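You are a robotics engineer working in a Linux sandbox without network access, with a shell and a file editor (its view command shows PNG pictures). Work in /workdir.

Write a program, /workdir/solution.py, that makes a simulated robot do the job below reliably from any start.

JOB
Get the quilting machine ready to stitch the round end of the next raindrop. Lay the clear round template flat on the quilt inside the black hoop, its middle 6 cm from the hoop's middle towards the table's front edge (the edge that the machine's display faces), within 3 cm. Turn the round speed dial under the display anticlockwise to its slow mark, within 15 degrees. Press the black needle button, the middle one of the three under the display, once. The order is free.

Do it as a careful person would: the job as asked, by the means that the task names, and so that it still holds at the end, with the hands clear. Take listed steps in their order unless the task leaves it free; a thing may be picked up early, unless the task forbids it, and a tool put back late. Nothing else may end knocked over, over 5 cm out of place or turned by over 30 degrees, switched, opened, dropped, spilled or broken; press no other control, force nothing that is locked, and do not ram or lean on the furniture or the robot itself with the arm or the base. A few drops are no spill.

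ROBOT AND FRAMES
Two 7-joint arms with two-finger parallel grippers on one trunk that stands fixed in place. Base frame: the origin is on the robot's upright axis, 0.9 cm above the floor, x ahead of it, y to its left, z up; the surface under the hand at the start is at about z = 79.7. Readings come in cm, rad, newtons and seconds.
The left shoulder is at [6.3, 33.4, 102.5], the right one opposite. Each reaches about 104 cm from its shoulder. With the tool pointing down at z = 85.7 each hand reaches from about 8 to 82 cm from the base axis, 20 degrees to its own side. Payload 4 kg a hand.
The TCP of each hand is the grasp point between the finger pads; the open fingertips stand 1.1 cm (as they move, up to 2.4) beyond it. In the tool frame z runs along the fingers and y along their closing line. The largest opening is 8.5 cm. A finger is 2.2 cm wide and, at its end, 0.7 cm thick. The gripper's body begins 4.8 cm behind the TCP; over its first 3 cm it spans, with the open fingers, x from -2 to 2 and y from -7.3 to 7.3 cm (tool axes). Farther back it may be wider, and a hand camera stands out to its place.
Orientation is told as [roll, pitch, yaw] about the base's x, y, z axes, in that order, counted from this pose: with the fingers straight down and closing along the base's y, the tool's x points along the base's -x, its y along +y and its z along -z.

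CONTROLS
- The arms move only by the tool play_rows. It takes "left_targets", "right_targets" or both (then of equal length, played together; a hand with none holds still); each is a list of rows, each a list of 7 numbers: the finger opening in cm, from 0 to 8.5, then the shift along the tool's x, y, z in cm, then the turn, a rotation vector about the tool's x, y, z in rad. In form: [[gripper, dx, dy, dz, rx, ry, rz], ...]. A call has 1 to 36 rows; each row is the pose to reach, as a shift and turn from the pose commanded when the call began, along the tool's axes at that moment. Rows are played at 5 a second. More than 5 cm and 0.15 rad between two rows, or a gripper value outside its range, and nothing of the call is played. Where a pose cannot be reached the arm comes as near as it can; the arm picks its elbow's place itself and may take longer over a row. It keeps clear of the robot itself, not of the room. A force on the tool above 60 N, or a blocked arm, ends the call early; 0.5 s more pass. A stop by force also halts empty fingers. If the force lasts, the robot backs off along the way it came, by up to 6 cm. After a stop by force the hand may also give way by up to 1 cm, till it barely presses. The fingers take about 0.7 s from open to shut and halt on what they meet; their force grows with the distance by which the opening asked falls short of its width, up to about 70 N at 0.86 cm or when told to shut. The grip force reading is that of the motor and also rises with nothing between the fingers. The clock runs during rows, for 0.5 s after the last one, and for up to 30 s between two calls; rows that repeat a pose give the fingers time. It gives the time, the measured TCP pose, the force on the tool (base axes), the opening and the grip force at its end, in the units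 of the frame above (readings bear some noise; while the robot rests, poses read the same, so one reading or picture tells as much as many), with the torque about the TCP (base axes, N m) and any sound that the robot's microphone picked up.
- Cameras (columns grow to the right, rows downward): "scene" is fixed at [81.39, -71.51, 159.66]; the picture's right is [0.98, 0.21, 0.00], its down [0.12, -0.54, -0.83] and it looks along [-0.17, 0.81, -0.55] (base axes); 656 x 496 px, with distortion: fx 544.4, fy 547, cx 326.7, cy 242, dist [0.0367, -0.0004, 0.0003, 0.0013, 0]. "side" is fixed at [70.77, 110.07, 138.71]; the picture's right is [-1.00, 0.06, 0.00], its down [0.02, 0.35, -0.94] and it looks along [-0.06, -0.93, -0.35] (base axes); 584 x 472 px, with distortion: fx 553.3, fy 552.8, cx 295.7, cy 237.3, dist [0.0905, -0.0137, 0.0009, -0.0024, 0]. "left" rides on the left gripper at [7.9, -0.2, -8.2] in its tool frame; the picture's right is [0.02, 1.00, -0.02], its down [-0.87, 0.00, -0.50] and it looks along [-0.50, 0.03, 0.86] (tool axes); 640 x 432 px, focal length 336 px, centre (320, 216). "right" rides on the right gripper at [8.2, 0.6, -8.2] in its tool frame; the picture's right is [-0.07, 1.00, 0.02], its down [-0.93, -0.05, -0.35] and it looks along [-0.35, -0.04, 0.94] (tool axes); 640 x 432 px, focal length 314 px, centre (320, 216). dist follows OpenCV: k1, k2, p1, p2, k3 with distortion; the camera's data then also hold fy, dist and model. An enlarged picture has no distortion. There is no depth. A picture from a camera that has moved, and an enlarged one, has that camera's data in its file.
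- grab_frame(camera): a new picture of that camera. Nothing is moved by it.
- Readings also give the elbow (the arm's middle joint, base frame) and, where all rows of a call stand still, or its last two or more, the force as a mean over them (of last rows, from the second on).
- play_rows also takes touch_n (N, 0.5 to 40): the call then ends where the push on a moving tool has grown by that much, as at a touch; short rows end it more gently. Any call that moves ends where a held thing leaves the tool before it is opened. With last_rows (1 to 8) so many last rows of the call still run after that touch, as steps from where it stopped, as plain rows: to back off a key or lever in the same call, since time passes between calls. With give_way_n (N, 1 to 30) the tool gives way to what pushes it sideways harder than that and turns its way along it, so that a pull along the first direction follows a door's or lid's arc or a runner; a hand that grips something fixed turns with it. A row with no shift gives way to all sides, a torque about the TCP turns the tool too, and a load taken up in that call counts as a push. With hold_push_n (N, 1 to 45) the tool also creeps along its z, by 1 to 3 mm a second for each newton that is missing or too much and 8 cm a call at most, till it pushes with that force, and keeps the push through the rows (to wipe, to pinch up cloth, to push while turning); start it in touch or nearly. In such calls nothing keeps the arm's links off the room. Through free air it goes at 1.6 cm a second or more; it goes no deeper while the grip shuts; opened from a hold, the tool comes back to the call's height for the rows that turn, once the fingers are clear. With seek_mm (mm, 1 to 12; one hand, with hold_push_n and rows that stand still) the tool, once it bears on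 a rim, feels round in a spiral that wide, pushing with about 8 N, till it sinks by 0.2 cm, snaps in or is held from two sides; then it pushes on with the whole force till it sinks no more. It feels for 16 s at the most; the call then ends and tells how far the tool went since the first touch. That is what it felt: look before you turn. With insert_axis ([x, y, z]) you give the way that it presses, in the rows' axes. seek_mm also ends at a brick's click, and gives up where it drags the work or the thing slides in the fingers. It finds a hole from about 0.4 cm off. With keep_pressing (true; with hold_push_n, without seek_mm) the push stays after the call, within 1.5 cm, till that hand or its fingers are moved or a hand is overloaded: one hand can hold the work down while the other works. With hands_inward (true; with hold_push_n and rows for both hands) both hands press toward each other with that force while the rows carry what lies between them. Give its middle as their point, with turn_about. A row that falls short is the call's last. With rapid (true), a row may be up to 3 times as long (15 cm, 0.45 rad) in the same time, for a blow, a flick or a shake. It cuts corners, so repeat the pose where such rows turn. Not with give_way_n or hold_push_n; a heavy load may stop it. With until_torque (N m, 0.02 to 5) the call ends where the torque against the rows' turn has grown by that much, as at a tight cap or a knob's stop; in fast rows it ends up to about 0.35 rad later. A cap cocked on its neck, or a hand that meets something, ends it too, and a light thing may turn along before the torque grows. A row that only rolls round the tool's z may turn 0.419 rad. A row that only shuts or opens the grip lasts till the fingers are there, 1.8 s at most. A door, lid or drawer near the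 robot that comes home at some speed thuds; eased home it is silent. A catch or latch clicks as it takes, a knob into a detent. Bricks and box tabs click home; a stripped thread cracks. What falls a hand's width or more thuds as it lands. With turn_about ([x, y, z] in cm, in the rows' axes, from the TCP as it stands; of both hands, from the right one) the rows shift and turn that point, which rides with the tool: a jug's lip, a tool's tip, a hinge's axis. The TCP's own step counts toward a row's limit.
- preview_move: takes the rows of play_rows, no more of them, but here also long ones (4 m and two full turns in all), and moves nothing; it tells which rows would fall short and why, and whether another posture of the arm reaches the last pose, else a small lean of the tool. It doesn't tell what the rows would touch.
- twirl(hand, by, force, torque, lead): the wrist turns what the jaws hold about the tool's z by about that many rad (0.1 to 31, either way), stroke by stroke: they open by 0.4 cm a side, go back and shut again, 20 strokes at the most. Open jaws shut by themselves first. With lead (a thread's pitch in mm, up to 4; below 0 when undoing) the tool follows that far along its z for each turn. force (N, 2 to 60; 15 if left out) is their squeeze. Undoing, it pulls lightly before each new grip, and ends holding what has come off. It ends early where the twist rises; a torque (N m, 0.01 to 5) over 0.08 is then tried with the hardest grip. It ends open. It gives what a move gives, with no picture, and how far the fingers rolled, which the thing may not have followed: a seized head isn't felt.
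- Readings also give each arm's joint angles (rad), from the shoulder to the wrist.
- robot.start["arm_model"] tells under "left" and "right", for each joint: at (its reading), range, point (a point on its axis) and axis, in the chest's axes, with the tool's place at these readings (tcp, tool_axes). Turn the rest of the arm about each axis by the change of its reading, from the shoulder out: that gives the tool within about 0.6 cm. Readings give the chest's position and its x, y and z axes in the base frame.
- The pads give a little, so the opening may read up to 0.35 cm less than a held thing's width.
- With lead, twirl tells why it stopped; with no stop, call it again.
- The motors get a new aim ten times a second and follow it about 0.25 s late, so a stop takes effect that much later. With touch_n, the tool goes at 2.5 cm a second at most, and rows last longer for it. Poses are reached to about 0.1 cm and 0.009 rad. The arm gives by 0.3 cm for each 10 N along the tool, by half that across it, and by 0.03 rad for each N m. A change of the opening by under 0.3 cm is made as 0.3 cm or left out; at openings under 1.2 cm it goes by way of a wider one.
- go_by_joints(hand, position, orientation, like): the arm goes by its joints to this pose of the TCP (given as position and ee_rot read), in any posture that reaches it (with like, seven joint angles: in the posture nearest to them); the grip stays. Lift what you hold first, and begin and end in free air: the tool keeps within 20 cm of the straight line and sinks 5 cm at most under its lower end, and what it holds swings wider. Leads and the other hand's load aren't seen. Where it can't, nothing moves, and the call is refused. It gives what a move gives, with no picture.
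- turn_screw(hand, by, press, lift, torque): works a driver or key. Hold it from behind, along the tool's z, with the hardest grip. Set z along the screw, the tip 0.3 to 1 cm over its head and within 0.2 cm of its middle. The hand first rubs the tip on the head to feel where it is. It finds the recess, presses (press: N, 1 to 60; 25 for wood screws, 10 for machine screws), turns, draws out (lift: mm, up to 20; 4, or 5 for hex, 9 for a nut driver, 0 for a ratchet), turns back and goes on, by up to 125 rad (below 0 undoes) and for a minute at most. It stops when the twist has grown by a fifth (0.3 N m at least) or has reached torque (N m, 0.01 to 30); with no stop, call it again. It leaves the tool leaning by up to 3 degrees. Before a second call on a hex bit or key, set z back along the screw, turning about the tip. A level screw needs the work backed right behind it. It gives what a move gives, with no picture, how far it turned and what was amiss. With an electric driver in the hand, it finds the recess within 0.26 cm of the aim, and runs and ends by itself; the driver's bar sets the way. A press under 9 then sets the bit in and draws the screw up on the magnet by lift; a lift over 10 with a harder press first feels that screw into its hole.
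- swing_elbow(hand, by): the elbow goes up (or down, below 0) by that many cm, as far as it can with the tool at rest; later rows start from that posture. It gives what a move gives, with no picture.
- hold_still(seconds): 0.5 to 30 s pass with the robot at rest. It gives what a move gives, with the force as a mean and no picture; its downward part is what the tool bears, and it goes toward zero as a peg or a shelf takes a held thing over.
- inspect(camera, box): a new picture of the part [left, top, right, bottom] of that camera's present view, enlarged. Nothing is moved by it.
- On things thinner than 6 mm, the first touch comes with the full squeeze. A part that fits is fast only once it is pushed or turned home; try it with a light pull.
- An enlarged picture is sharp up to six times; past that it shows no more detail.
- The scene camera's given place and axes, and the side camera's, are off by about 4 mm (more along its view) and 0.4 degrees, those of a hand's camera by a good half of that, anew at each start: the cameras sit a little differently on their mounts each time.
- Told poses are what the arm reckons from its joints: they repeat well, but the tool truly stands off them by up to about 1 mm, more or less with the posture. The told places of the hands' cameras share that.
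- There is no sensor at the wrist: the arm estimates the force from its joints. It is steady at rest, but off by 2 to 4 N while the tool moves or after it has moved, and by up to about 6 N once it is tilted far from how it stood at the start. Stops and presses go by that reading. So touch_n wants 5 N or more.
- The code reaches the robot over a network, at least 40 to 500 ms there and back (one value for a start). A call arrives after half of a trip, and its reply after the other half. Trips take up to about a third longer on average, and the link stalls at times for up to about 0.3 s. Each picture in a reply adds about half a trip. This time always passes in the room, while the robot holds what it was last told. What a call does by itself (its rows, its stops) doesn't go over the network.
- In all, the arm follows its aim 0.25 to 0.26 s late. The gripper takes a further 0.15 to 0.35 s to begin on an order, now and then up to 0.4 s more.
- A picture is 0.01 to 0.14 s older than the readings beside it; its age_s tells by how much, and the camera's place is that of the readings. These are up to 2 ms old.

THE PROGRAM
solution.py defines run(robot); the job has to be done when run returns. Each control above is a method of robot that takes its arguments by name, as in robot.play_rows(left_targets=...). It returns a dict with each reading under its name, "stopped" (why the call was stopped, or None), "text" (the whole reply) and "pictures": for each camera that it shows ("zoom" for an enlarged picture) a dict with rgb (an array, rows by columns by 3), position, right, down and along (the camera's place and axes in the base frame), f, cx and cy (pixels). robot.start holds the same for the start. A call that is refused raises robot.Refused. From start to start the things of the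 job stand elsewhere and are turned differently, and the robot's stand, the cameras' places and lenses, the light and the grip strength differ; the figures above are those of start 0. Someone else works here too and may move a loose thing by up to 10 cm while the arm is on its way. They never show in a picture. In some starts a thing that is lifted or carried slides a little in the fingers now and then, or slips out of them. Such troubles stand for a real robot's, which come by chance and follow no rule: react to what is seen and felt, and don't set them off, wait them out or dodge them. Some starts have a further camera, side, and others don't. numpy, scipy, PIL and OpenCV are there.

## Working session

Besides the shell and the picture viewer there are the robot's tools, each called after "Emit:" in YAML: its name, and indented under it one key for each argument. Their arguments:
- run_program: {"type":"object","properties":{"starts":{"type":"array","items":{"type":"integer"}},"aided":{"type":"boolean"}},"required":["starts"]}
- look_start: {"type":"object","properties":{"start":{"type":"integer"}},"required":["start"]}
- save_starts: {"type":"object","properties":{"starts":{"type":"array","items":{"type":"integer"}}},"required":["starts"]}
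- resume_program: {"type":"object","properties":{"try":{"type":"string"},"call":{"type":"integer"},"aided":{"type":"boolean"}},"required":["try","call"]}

Start 0 reads:
t: 0.0
left_position: [31.4, 20.8, 120.25]
left_ee_rot: [0.0, 0.0, 0.002]
left_ft_force: [0.0, 0.0, 0.0]
left_wrist_torque: [0.0, 0.0, 0.0]
left_grip_width: 8.53
left_grasp_force: 0.0
left_joint angles: [0.579, -0.065, 0.122, 1.419, 0.009, 1.785, 2.684]
left_elbow: [4.08, 34.88, 144.5]
right_position: [36.63, -8.57, 120.26]
right_ee_rot: [0.0, 0.0, 0.0]
right_ft_force: [0.0, 0.0, 0.0]
right_wrist_torque: [0.0, 0.0, 0.0]
right_grip_width: 8.53
right_grasp_force: 0.1
right_joint angles: [0.637, 0.208, -0.045, 1.121, 0.01, 1.812, 2.463]
right_elbow: [13.3, -28.29, 143.7]
chest position: [-0.01, -0.01, 102.47]
chest axes: [[1.0, -0.0001, 0.0], [0.0001, 1.0, 0.0], [0.0, 0.0, 1.0]]
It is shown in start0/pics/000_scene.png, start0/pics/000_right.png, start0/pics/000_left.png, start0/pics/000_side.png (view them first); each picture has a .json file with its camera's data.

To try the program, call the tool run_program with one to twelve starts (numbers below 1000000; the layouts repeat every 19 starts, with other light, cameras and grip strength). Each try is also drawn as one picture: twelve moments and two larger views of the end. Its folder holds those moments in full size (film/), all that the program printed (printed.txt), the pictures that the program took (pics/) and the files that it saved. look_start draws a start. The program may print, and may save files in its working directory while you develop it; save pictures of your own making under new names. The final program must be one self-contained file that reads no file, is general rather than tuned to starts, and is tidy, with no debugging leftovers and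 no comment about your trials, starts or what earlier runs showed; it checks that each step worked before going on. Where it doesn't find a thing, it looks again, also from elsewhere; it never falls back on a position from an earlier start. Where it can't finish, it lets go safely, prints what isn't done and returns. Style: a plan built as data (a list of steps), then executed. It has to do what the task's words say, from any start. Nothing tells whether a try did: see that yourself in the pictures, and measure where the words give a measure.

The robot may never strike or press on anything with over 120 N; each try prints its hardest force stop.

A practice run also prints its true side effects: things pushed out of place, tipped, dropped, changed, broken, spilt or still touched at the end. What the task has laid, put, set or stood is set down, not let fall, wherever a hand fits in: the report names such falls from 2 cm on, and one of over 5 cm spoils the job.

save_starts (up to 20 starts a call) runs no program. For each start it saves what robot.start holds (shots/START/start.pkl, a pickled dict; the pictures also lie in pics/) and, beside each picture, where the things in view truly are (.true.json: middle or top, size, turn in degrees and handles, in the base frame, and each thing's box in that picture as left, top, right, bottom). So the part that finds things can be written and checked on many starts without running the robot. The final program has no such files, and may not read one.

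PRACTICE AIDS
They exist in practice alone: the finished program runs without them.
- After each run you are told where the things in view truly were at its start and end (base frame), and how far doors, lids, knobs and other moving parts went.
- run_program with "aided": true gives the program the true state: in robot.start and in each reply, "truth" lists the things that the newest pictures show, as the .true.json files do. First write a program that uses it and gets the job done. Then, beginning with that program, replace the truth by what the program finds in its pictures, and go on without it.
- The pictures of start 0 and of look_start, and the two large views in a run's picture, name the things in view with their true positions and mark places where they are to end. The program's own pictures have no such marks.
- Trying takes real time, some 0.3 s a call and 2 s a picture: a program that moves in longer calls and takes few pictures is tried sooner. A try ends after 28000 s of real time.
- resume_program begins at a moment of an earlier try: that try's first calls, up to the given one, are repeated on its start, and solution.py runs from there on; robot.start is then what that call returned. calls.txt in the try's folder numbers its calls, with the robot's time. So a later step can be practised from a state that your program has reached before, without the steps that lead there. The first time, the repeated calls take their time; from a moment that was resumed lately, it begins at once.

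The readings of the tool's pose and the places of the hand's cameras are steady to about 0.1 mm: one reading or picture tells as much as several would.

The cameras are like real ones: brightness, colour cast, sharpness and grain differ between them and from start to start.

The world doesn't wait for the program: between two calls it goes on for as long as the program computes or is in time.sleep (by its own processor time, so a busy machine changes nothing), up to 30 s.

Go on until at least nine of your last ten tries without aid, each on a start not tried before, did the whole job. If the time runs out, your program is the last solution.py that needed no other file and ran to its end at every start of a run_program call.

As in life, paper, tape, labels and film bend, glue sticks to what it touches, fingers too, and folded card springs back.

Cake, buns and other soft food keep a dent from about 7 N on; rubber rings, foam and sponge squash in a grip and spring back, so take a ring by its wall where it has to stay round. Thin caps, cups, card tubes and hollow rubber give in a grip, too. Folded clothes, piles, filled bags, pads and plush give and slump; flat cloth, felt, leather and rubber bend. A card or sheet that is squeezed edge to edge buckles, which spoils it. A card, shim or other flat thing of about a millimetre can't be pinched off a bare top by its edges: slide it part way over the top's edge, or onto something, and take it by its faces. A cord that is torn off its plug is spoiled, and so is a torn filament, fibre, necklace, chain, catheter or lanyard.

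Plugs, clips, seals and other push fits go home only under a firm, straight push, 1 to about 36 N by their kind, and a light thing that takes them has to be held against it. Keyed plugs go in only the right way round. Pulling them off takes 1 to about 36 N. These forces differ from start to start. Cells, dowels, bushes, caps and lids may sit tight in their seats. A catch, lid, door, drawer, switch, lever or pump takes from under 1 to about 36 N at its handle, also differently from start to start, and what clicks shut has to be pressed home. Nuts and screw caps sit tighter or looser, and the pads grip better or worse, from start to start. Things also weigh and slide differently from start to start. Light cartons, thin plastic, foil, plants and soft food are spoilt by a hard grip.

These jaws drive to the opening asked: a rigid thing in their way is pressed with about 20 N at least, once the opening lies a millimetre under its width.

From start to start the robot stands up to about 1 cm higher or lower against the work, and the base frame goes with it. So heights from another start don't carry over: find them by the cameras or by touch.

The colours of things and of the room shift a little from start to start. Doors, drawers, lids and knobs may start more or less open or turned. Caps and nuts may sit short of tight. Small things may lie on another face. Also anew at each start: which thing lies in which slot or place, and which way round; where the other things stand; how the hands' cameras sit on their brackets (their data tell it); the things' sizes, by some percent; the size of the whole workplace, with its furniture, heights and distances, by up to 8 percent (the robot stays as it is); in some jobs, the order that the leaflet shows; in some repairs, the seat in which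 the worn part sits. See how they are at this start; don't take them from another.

```bash
cd /workdir; ls -laR . | head -50; cat start0/pics/*.json; nproc; free -g; python3 -c "import cv2,scipy,numpy;print(cv2.__version__,scipy.__version__,numpy.__version__)"; pip list 2>/dev/null
```

```text
.:
total 16
drwxr-xr-x  4 agent agent 4096 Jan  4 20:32 .
drwxr-xr-x 22 root  root  4096 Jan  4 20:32 ..
drwxr-xr-x  2 agent agent 4096 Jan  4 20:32 pics
drwxr-xr-x  3 agent agent 4096 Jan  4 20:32 start0

./pics:
total 8
drwxr-xr-x 2 agent agent 4096 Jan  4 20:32 .
drwxr-xr-x 4 agent agent 4096 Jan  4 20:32 ..

./start0:
total 12
drwxr-xr-x 3 agent agent 4096 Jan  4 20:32 .
drwxr-xr-x 4 agent agent 4096 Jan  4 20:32 ..
drwxr-xr-x 2 agent agent 4096 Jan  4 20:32 pics

./start0/pics:
total 1440
drwxr-xr-x 2 agent agent   4096 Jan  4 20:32 .
drwxr-xr-x 3 agent agent   4096 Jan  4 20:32 ..
-rw-r--r-- 1 agent agent    193 Jan  1  1970 000_left.json
-rw-r--r-- 1 agent agent 343026 Jan  1  1970 000_left.png
-rw-r--r-- 1 agent agent    196 Jan  1  1970 000_right.json
-rw-r--r-- 1 agent agent 285818 Jan  1  1970 000_right.png
-rw-r--r-- 1 agent agent    274 Jan  1  1970 000_scene.json
-rw-r--r-- 1 agent agent 477023 Jan  1  1970 000_scene.png
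-rw-r--r-- 1 agent agent    272 Jan  1  1970 000_side.json
-rw-r--r-- 1 agent agent 337194 Jan  1  1970 000_side.png
{"position": [23.6, 20.58, 128.41], "right": [-0.02, 0.9996, 0.0212], "down": [0.8644, 0.0065, 0.5028], "along": [0.5024, 0.0283, -0.8642], "f": 335.8, "cx": 320.0, "cy": 216.0, "age_s": 0.017}{"position": [28.47, -8.06, 128.5], "right": [0.066, 0.9976, -0.0228], "down": [0.9343, -0.0538, 0.3524], "along": [0.3503, -0.0446, -0.9355], "f": 314.1, "cx": 320.0, "cy": 216.0, "age_s": 0.036}{"position": [81.39, -71.51, 159.66], "right": [0.9777, 0.2099, 0.0], "down": [0.1163, -0.5419, -0.8323], "along": [-0.1747, 0.8138, -0.5543], "f": 544.4, "cx": 326.7, "cy": 242.0, "fy": 547.0, "dist": [0.0367, -0.0004, 0.0003, 0.0013, 0], "model": "radial", "age_s": 0.061}{"position": [70.77, 110.07, 138.71], "right": [-0.9979, 0.0641, 0.0], "down": [0.0226, 0.3513, -0.936], "along": [-0.06, -0.9341, -0.352], "f": 553.3, "cx": 295.7, "cy": 237.3, "fy": 552.8, "dist": [0.0905, -0.0137, 0.0009, -0.0024, 0], "model": "radial", "age_s": 0.064}2
               total        used        free      shared  buff/cache   available
Mem:               3           0           3           0           0           3
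Swap:              0           0           0
4.12.0 1.16.1 2.3.5
```

View /workdir/start0/pics/000_scene.png

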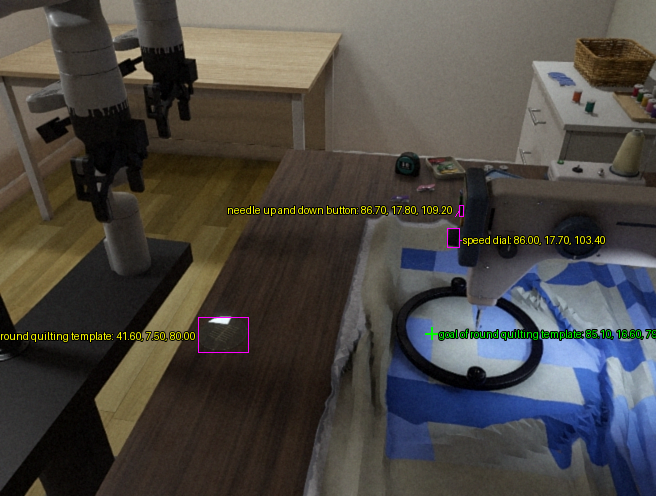

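View /workdir/start0/pics/000_right.png

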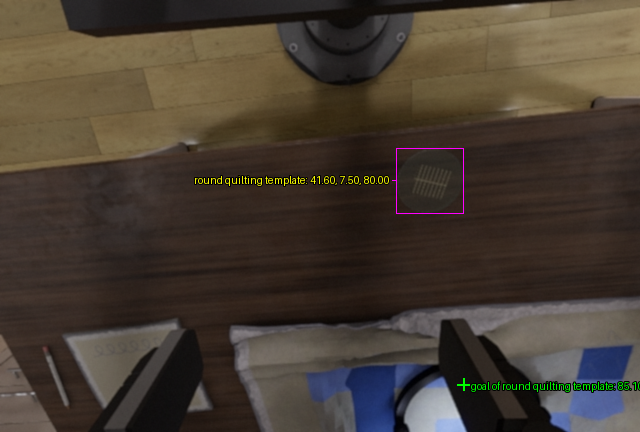

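View /workdir/start0/pics/000_left.png

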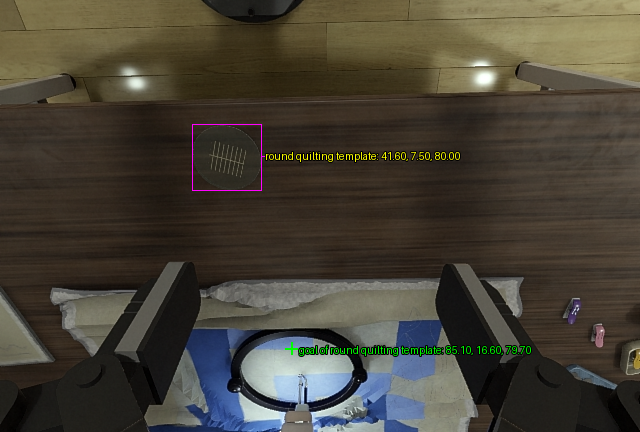

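View /workdir/start0/pics/000_side.png

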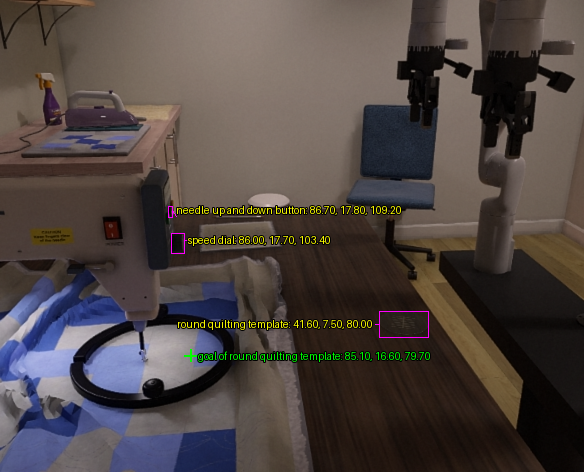

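Emit:
save_starts:
  starts: [0,1,2,3,4,5,6,7,8,9,10,11,12,13,14,15,16,17,18]

```text
shots/0: start.pkl, pics/000_scene.true.json, pics/000_right.true.json, pics/000_left.true.json, pics/000_side.true.json
shots/1: start.pkl, pics/000_scene.true.json, pics/000_right.true.json, pics/000_left.true.json, pics/000_side.true.json
shots/2: start.pkl, pics/000_scene.true.json, pics/000_right.true.json, pics/000_left.true.json, pics/000_side.true.json
shots/3: start.pkl, pics/000_scene.true.json, pics/000_right.true.json, pics/000_left.true.json, pics/000_side.true.json
shots/4: start.pkl, pics/000_scene.true.json, pics/000_right.true.json, pics/000_left.true.json, pics/000_side.true.json
shots/5: start.pkl, pics/000_scene.true.json, pics/000_right.true.json, pics/000_left.true.json, pics/000_side.true.json
shots/6: start.pkl, pics/000_scene.true.json, pics/000_right.true.json, pics/000_left.true.json, pics/000_side.true.json
shots/7: start.pkl, pics/000_scene.true.json, pics/000_right.true.json, pics/000_left.true.json, pics/000_side.true.json
shots/8: start.pkl, pics/000_scene.true.json, pics/000_right.true.json, pics/000_left.true.json, pics/000_side.true.json
shots/9: start.pkl, pics/000_scene.true.json, pics/000_right.true.json, pics/000_left.true.json, pics/000_side.true.json
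shots/10: start.pkl, pics/000_scene.true.json, pics/000_right.true.json, pics/000_left.true.json, pics/000_side.true.json
shots/11: start.pkl, pics/000_scene.true.json, pics/000_right.true.json, pics/000_left.true.json, pics/000_side.true.json
shots/12: start.pkl, pics/000_scene.true.json, pics/000_right.true.json, pics/000_left.true.json, pics/000_side.true.json
shots/13: start.pkl, pics/000_scene.true.json, pics/000_right.true.json, pics/000_left.true.json, pics/000_side.true.json
shots/14: start.pkl, pics/000_scene.true.json, pics/000_right.true.json, pics/000_left.true.json, pics/000_side.true.json
shots/15: start.pkl, pics/000_scene.true.json, pics/000_right.true.json, pics/000_left.true.json, pics/000_side.true.json
shots/16: start.pkl, pics/000_scene.true.json, pics/000_right.true.json, pics/000_left.true.json, pics/000_side.true.json
shots/17: start.pkl, pics/000_scene.true.json, pics/000_right.true.json, pics/000_left.true.json, pics/000_side.true.json
shots/18: start.pkl, pics/000_scene.true.json, pics/000_right.true.json, pics/000_left.true.json, pics/000_side.true.json
```

```bash
cd /workdir; ls shots/0 shots/0/pics; cat shots/0/pics/000_scene.true.json; echo; cat shots/0/pics/000_left.true.json; echo; python3 -c "
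import pickle
s=pickle.load(open('shots/0/start.pkl','rb'))
for k,v in s.items():
    if k=='pictures':
        for c,p in v.items(): print(c,{a:(b if a!='rgb' else b.shape) for a,b in p.items()})
    else: print(k,repr(v))
"
```

```text
shots/0:
pics
start.pkl

shots/0/pics:
000_left.json
000_left.png
000_left.true.json
000_right.json
000_right.png
000_right.true.json
000_scene.json
000_scene.png
000_scene.true.json
000_side.json
000_side.png
000_side.true.json
{"time_s": 0.0, "things": [{"name": "round quilting template", "centre": [41.6, 7.5, 80.0], "size": [10.2, 10.2, 0.6], "yaw": 164.0, "tilt": 0, "foot_top_z": [79.7, 80.3], "box": [198, 317, 248, 352]}, {"name": "machine bed", "top": [93.6, 18.1, 79.7], "size": [36.0, 36.0], "yaw": -88.0}, {"name": "speed dial", "centre": [86.0, 17.7, 103.4], "handles": [[85.7, 17.7, 103.4]], "moves": "turns", "axis": [1.0, 0.04, 0.0], "pivot": [87.0, 17.8, 103.4], "now": 70.0, "shut_open": [0.0, 140.0], "box": [447, 228, 459, 247]}, {"name": "needle up and down button", "centre": [86.7, 17.8, 109.2], "handles": [[86.5, 17.8, 109.2]], "moves": "slides", "axis": [1.0, 0.04, 0.0], "now": -0.0, "shut_open": [0.0, 0.2], "box": [459, 205, 463, 216]}]}
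{"time_s": 0.0, "things": [{"name": "round quilting template", "centre": [41.6, 7.5, 80.0], "size": [10.2, 10.2, 0.6], "yaw": 164.0, "tilt": 0, "foot_top_z": [79.7, 80.3], "box": [192, 124, 261, 190]}, {"name": "machine bed", "top": [93.6, 18.1, 79.7], "size": [36.0, 36.0], "yaw": -88.0}, {"name": "speed dial", "centre": [86.0, 17.7, 103.4], "handles": [[85.7, 17.7, 103.4]], "moves": "turns", "axis": [1.0, 0.04, 0.0], "pivot": [87.0, 17.8, 103.4], "now": 70.0, "shut_open": [0.0, 140.0]}, {"name": "needle up and down button", "centre": [86.7, 17.8, 109.2], "handles": [[86.5, 17.8, 109.2]], "moves": "slides", "axis": [1.0, 0.04, 0.0], "now": -0.0, "shut_open": [0.0, 0.2]}]}
stopped None
text 't: 0.0\nleft_position: [31.4, 20.8, 120.25]\nleft_ee_rot: [0.0, 0.0, 0.002]\nleft_ft_force: [0.0, 0.0, 0.0]\nleft_wrist_torque: [0.0, 0.0, 0.0]\nleft_grip_width: 8.53\nleft_grasp_force: 0.0\nleft_joint angles: [0.579, -0.065, 0.122, 1.419, 0.009, 1.785, 2.684]\nleft_elbow: [4.08, 34.88, 144.5]\nright_position: [36.63, -8.57, 120.26]\nright_ee_rot: [0.0, 0.0, 0.0]\nright_ft_force: [0.0, 0.0, 0.0]\nright_wrist_torque: [0.0, 0.0, 0.0]\nright_grip_width: 8.53\nright_grasp_force: 0.1\nright_joint angles: [0.637, 0.208, -0.045, 1.121, 0.01, 1.812, 2.463]\nright_elbow: [13.3, -28.29, 143.7]\nchest position: [-0.01, -0.01, 102.47]\nchest axes: [[1.0, -0.0001, 0.0], [0.0001, 1.0, 0.0], [0.0, 0.0, 1.0]]'
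t 0.0
left_position [31.4, 20.8, 120.25]
left_ee_rot [0.0, 0.0, 0.002]
left_ft_force [0.0, 0.0, 0.0]
left_wrist_torque [0.0, 0.0, 0.0]
left_grip_width 8.53
left_grasp_force 0.0
left_joint angles [0.579, -0.065, 0.122, 1.419, 0.009, 1.785, 2.684]
left_elbow [4.08, 34.88, 144.5]
right_position [36.63, -8.57, 120.26]
right_ee_rot [0.0, 0.0, 0.0]
right_ft_force [0.0, 0.0, 0.0]
right_wrist_torque [0.0, 0.0, 0.0]
right_grip_width 8.53
right_grasp_force 0.1
right_joint angles [0.637, 0.208, -0.045, 1.121, 0.01, 1.812, 2.463]
right_elbow [13.3, -28.29, 143.7]
chest position [-0.01, -0.01, 102.47]
chest axes [[1.0, -0.0001, 0.0], [0.0001, 1.0, 0.0], [0.0, 0.0, 1.0]]
scene {'position': array([ 81.39, -71.51, 159.66]), 'right': array([0.9777, 0.2099, 0.    ]), 'down': array([ 0.1163, -0.5419, -0.8323]), 'along': array([-0.1747,  0.8138, -0.5543]), 'f': 544.4, 'cx': 326.7, 'cy': 242.0, 'fy': 547.0, 'dist': array([ 0.0367, -0.0004,  0.0003,  0.0013,  0.    ]), 'model': 'radial', 'age_s': 0.061, 'rgb': (496, 656, 3)}
right {'position': array([ 28.47,  -8.06, 128.5 ]), 'right': array([ 0.066 ,  0.9976, -0.0228]), 'down': array([ 0.9343, -0.0538,  0.3524]), 'along': array([ 0.3503, -0.0446, -0.9355]), 'f': 314.1, 'cx': 320.0, 'cy': 216.0, 'age_s': 0.036, 'rgb': (432, 640, 3)}
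left {'position': array([ 23.6 ,  20.58, 128.41]), 'right': array([-0.02  ,  0.9996,  0.0212]), 'down': array([0.8644, 0.0065, 0.5028]), 'along': array([ 0.5024,  0.0283, -0.8642]), 'f': 335.8, 'cx': 320.0, 'cy': 216.0, 'age_s': 0.017, 'rgb': (432, 640, 3)}
side {'position': array([ 70.77, 110.07, 138.71]), 'right': array([-0.9979,  0.0641,  0.    ]), 'down': array([ 0.0226,  0.3513, -0.936 ]), 'along': array([-0.06  , -0.9341, -0.352 ]), 'f': 553.3, 'cx': 295.7, 'cy': 237.3, 'fy': 552.8, 'dist': array([ 0.0905, -0.0137,  0.0009, -0.0024,  0.    ]), 'model': 'radial', 'age_s': 0.064, 'rgb': (472, 584, 3)}
arm_model {'left': {'at': [0.57893, -0.06423, 0.12217, 1.41948, 0.00873, 1.786, 2.68484], 'range': [[-3.05433, 3.05433], [-2.19911, 2.19911], [-3.05433, 3.05433], [0.03491, 2.53073], [-3.05433, 3.05433], [-2.04204, 2.04204], [-3.05433, 3.05433]], 'point': [[6.0, 33.0, -12.84], [6.29, 33.45, 0.0], [5.51, 34.72, 20.99], [4.1, 34.89, 41.99], [22.1, 25.36, 46.45], [31.39, 20.8, 48.71], [31.39, 20.79, 31.97]], 'axis': [[0.0, 0.0, -1.0], [0.5471, 0.837, 0.0], [-0.0538, 0.0352, 0.9979], [0.4413, 0.8973, -0.0078], [0.8774, -0.4296, 0.2135], [0.4397, 0.8982, 0.0006], [0.0002, 0.0006, -1.0]], 'slides': [False, False, False, False, False, False, False], 'tcp': [31.39, 20.8, 17.76], 'tool_axes': [[-1.0, -0.0015, -0.0002], [-0.0015, 1.0, 0.0006], [0.0002, 0.0006, -1.0]]}, 'right': {'at': [0.63687, 0.20839, -0.04538, 1.1205, 0.0096, 1.81252, 2.46231], 'range': [[-3.05433, 3.05433], [-2.19911, 2.19911], [-3.05433, 3.05433], [0.03491, 2.53073], [-3.05433, 3.05433], [-2.04204, 2.04204], [-3.05433, 3.05433]], 'point': [[6.0, -33.0, -12.84], [6.32, -33.43, 0.0], [10.2, -31.36, 20.58], [13.3, -28.27, 41.17], [28.64, -15.07, 46.18], [36.63, -8.6, 48.72], [36.63, -8.58, 31.97]], 'axis': [[0.0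, 0.0, 1.0], [-0.5946, 0.804, 0.0], [-0.1663, -0.123, -0.9784], [-0.6297, 0.7767, 0.0094], [-0.7555, -0.6096, -0.2398], [-0.628, 0.7782, 0.0], [-0.0003, -0.0003, 1.0]], 'slides': [False, False, False, False, False, False, False], 'tcp': [36.63, -8.58, 17.77], 'tool_axes': [[-1.0, 0.0003, -0.0003], [0.0003, 1.0, 0.0003], [0.0003, 0.0003, -1.0]]}}
```

```bash
cd /workdir; cat > summ.py <<'E'
import pickle,json,glob,sys
import numpy as np
for s in sorted(int(p.split('/')[1]) for p in glob.glob('shots/*')):
    st=pickle.load(open(f'shots/{s}/start.pkl','rb'))
    T={}
    for f in glob.glob(f'shots/{s}/pics/*.true.json'):
        for t in json.load(open(f))['things']: T[t['name']]=t
    t=T['round quilting template'];b=T['machine bed'];d=T['speed dial'];n=T['needle up and down button']
    print(s,list(st['pictures'])[3:], 'T',t['centre'],t['size'],'bed',b['top'],b['size'][0],b['yaw'],'dial',d['centre'],d['pivot'],d['now'],d['shut_open'],'btn',n['handles'][0],'L',st['left_position'],'R',st['right_position'], len(T))
E
python3 summ.py
python3 -c "
import cv2,numpy as np
for c in ['scene','left','right']:
    ims=[cv2.resize(cv2.imread(f'shots/{s}/pics/000_{c}.png'),(480,340)) for s in range(19)]
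    ims.append(ims[0]*0)
    cv2.imwrite(f'pics/all_{c}.png',np.vstack([np.hstack(ims[i*4:i*4+4]) for i in range(5)]))
"
```

```text
0 ['side'] T [41.6, 7.5, 80.0] [10.2, 10.2, 0.6] bed [93.6, 18.1, 79.7] 36.0 -88.0 dial [86.0, 17.7, 103.4] [87.0, 17.8, 103.4] 70.0 [0.0, 140.0] btn [86.5, 17.8, 109.2] L [31.4, 20.8, 120.25] R [36.63, -8.57, 120.26] 4
1 ['side'] T [45.0, -5.8, 73.7] [9.6, 9.6, 0.6] bed [93.2, 16.0, 73.4] 33.0 -84.0 dial [86.3, 15.2, 95.2] [87.2, 15.3, 95.2] 70.0 [0.0, 140.0] btn [86.7, 15.3, 100.5] L [32.37, 19.22, 119.33] R [44.38, -11.87, 111.51] 4
2 ['side'] T [49.0, 4.7, 70.8] [9.6, 9.6, 0.5] bed [85.0, 12.3, 70.5] 31.8 -88.0 dial [78.3, 12.1, 91.5] [79.2, 12.1, 91.5] 70.0 [0.0, 140.0] btn [78.8, 12.1, 96.7] L [33.78, 16.54, 118.63] R [36.81, -7.72, 116.98] 4
3 ['side'] T [46.6, -0.9, 73.4] [9.7, 9.7, 0.5] bed [92.0, 7.9, 73.1] 33.0 -90.0 dial [85.0, 7.9, 94.9] [86.0, 7.9, 94.9] 70.0 [0.0, 140.0] btn [85.5, 7.9, 100.2] L [34.26, 15.51, 116.47] R [36.68, -8.39, 120.38] 4
4 ['side'] T [33.6, 7.9, 79.7] [10.4, 10.4, 0.6] bed [85.6, 17.3, 79.4] 35.5 -86.0 dial [78.1, 16.8, 102.8] [79.2, 16.8, 102.8] 70.0 [0.0, 140.0] btn [78.6, 16.8, 108.6] L [38.46, 25.21, 119.56] R [36.94, -7.11, 119.55] 6
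5 ['side'] T [48.1, 3.7, 80.8] [10.4, 10.4, 0.6] bed [95.2, 5.2, 80.5] 35.8 -95.0 dial [87.7, 5.8, 104.0] [88.7, 5.7, 104.0] 70.0 [0.0, 140.0] btn [88.2, 5.8, 109.8] L [34.42, 15.13, 124.31] R [36.52, -9.06, 120.83] 4
6 ['side'] T [38.4, 4.6, 73.5] [9.8, 9.8, 0.6] bed [86.1, 7.9, 73.2] 32.8 -90.0 dial [79.2, 7.8, 94.8] [80.1, 7.8, 94.8] 70.0 [0.0, 140.0] btn [79.6, 7.8, 100.1] L [42.11, 18.49, 111.18] R [44.54, -11.5, 113.22] 6
7 ['side'] T [54.3, -13.0, 79.1] [9.9, 9.9, 0.6] bed [94.3, -0.4, 78.8] 34.9 -95.0 dial [86.9, 0.2, 101.7] [87.9, 0.1, 101.7] 70.0 [0.0, 140.0] btn [87.4, 0.1, 107.4] L [36.13, 10.49, 118.4] R [35.4, -12.63, 118.4] 4
8 ['side'] T [44.9, 6.1, 79.8] [9.7, 9.7, 0.6] bed [89.3, 16.8, 79.6] 35.3 -87.0 dial [81.8, 16.4, 102.8] [82.8, 16.5, 102.8] 70.0 [0.0, 140.0] btn [82.3, 16.4, 108.5] L [32.7, 18.54, 119.53] R [36.84, -7.5, 119.51] 4
9 ['side'] T [47.7, -5.3, 73.3] [9.5, 9.5, 0.6] bed [88.4, 3.5, 73.0] 32.5 -95.0 dial [81.6, 4.1, 94.4] [82.5, 4.0, 94.4] 70.0 [0.0, 140.0] btn [82.0, 4.0, 99.7] L [41.55, 19.75, 114.94] R [35.21, -13.13, 117.3] 4
10 ['side'] T [38.1, -1.7, 78.6] [10.2, 10.2, 0.6] bed [88.0, 9.5, 78.3] 35.2 -87.0 dial [80.6, 9.1, 101.5] [81.6, 9.2, 101.5] 70.0 [0.0, 140.0] btn [81.1, 9.2, 107.2] L [33.28, 17.52, 118.16] R [35.46, -12.62, 118.09] 4
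11 ['side'] T [38.5, 7.4, 78.0] [10.1, 10.1, 0.6] bed [88.7, 11.9, 77.7] 35.1 -87.0 dial [81.3, 11.5, 100.8] [82.3, 11.6, 100.8] 70.0 [0.0, 140.0] btn [81.8, 11.6, 106.5] L [40.64, 21.43, 117.46] R [36.77, -8.03, 117.48] 6
12 ['side'] T [38.1, 3.9, 69.7] [9.0, 9.0, 0.6] bed [83.0, 10.6, 69.4] 31.4 -86.0 dial [76.4, 10.2, 90.1] [77.2, 10.2, 90.1] 70.0 [0.0, 140.0] btn [76.8, 10.2, 95.1] L [47.08, 27.12, 109.16] R [43.23, -15.64, 111.64] 7
13 ['side'] T [48.6, -10.4, 70.3] [9.4, 9.4, 0.6] bed [90.5, 2.2, 70.0] 31.6 -94.0 dial [83.9, 2.6, 90.8] [84.8, 2.6, 90.8] 70.0 [0.0, 140.0] btn [84.3, 2.6, 95.9] L [42.93, 16.51, 111.53] R [43.72, -14.39, 111.71] 4
14 ['side'] T [50.0, -4.5, 81.1] [10.2, 10.2, 0.6] bed [88.2, 16.5, 80.8] 36.0 -83.0 dial [80.7, 15.6, 104.5] [81.7, 15.7, 104.5] 70.0 [0.0, 140.0] btn [81.2, 15.6, 110.3] L [31.26, 20.94, 121.38] R [37.0, -6.95, 121.3] 4
15 ['side'] T [39.1, -2.4, 81.2] [10.0, 10.0, 0.6] bed [91.6, 16.4, 80.9] 36.6 -88.0 dial [83.9, 16.1, 105.0] [84.9, 16.2, 105.0] 70.0 [0.0, 140.0] btn [84.4, 16.1, 110.9] L [32.73, 18.53, 124.03] R [37.29, -5.03, 121.91] 4
16 ['side'] T [36.8, -11.0, 71.0] [9.4, 9.4, 0.5] bed [87.3, -2.0, 70.8] 32.0 -96.0 dial [80.6, -1.3, 91.8] [81.5, -1.4, 91.8] 70.0 [0.0, 140.0] btn [81.0, -1.4, 97.0] L [35.52, 12.53, 115.64] R [33.89, -16.43, 117.49] 4
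17 ['side'] T [44.7, 6.8, 70.5] [8.7, 8.7, 0.6] bed [86.9, 15.4, 70.2] 31.5 -89.0 dial [80.2, 15.3, 91.0] [81.1, 15.3, 91.0] 70.0 [0.0, 140.0] btn [80.7, 15.3, 96.1] L [35.58, 29.1, 117.74] R [45.06, -9.22, 111.63] 5
18 ['side'] T [53.3, 11.1, 70.3] [9.7, 9.7, 0.6] bed [91.5, 16.8, 70.0] 31.4 -87.0 dial [84.9, 16.5, 90.7] [85.8, 16.5, 90.7] 70.0 [0.0, 140.0] btn [85.4, 16.5, 95.8] L [39.17, 24.06, 110.82] R [36.2, -10.11, 114.3] 4
```

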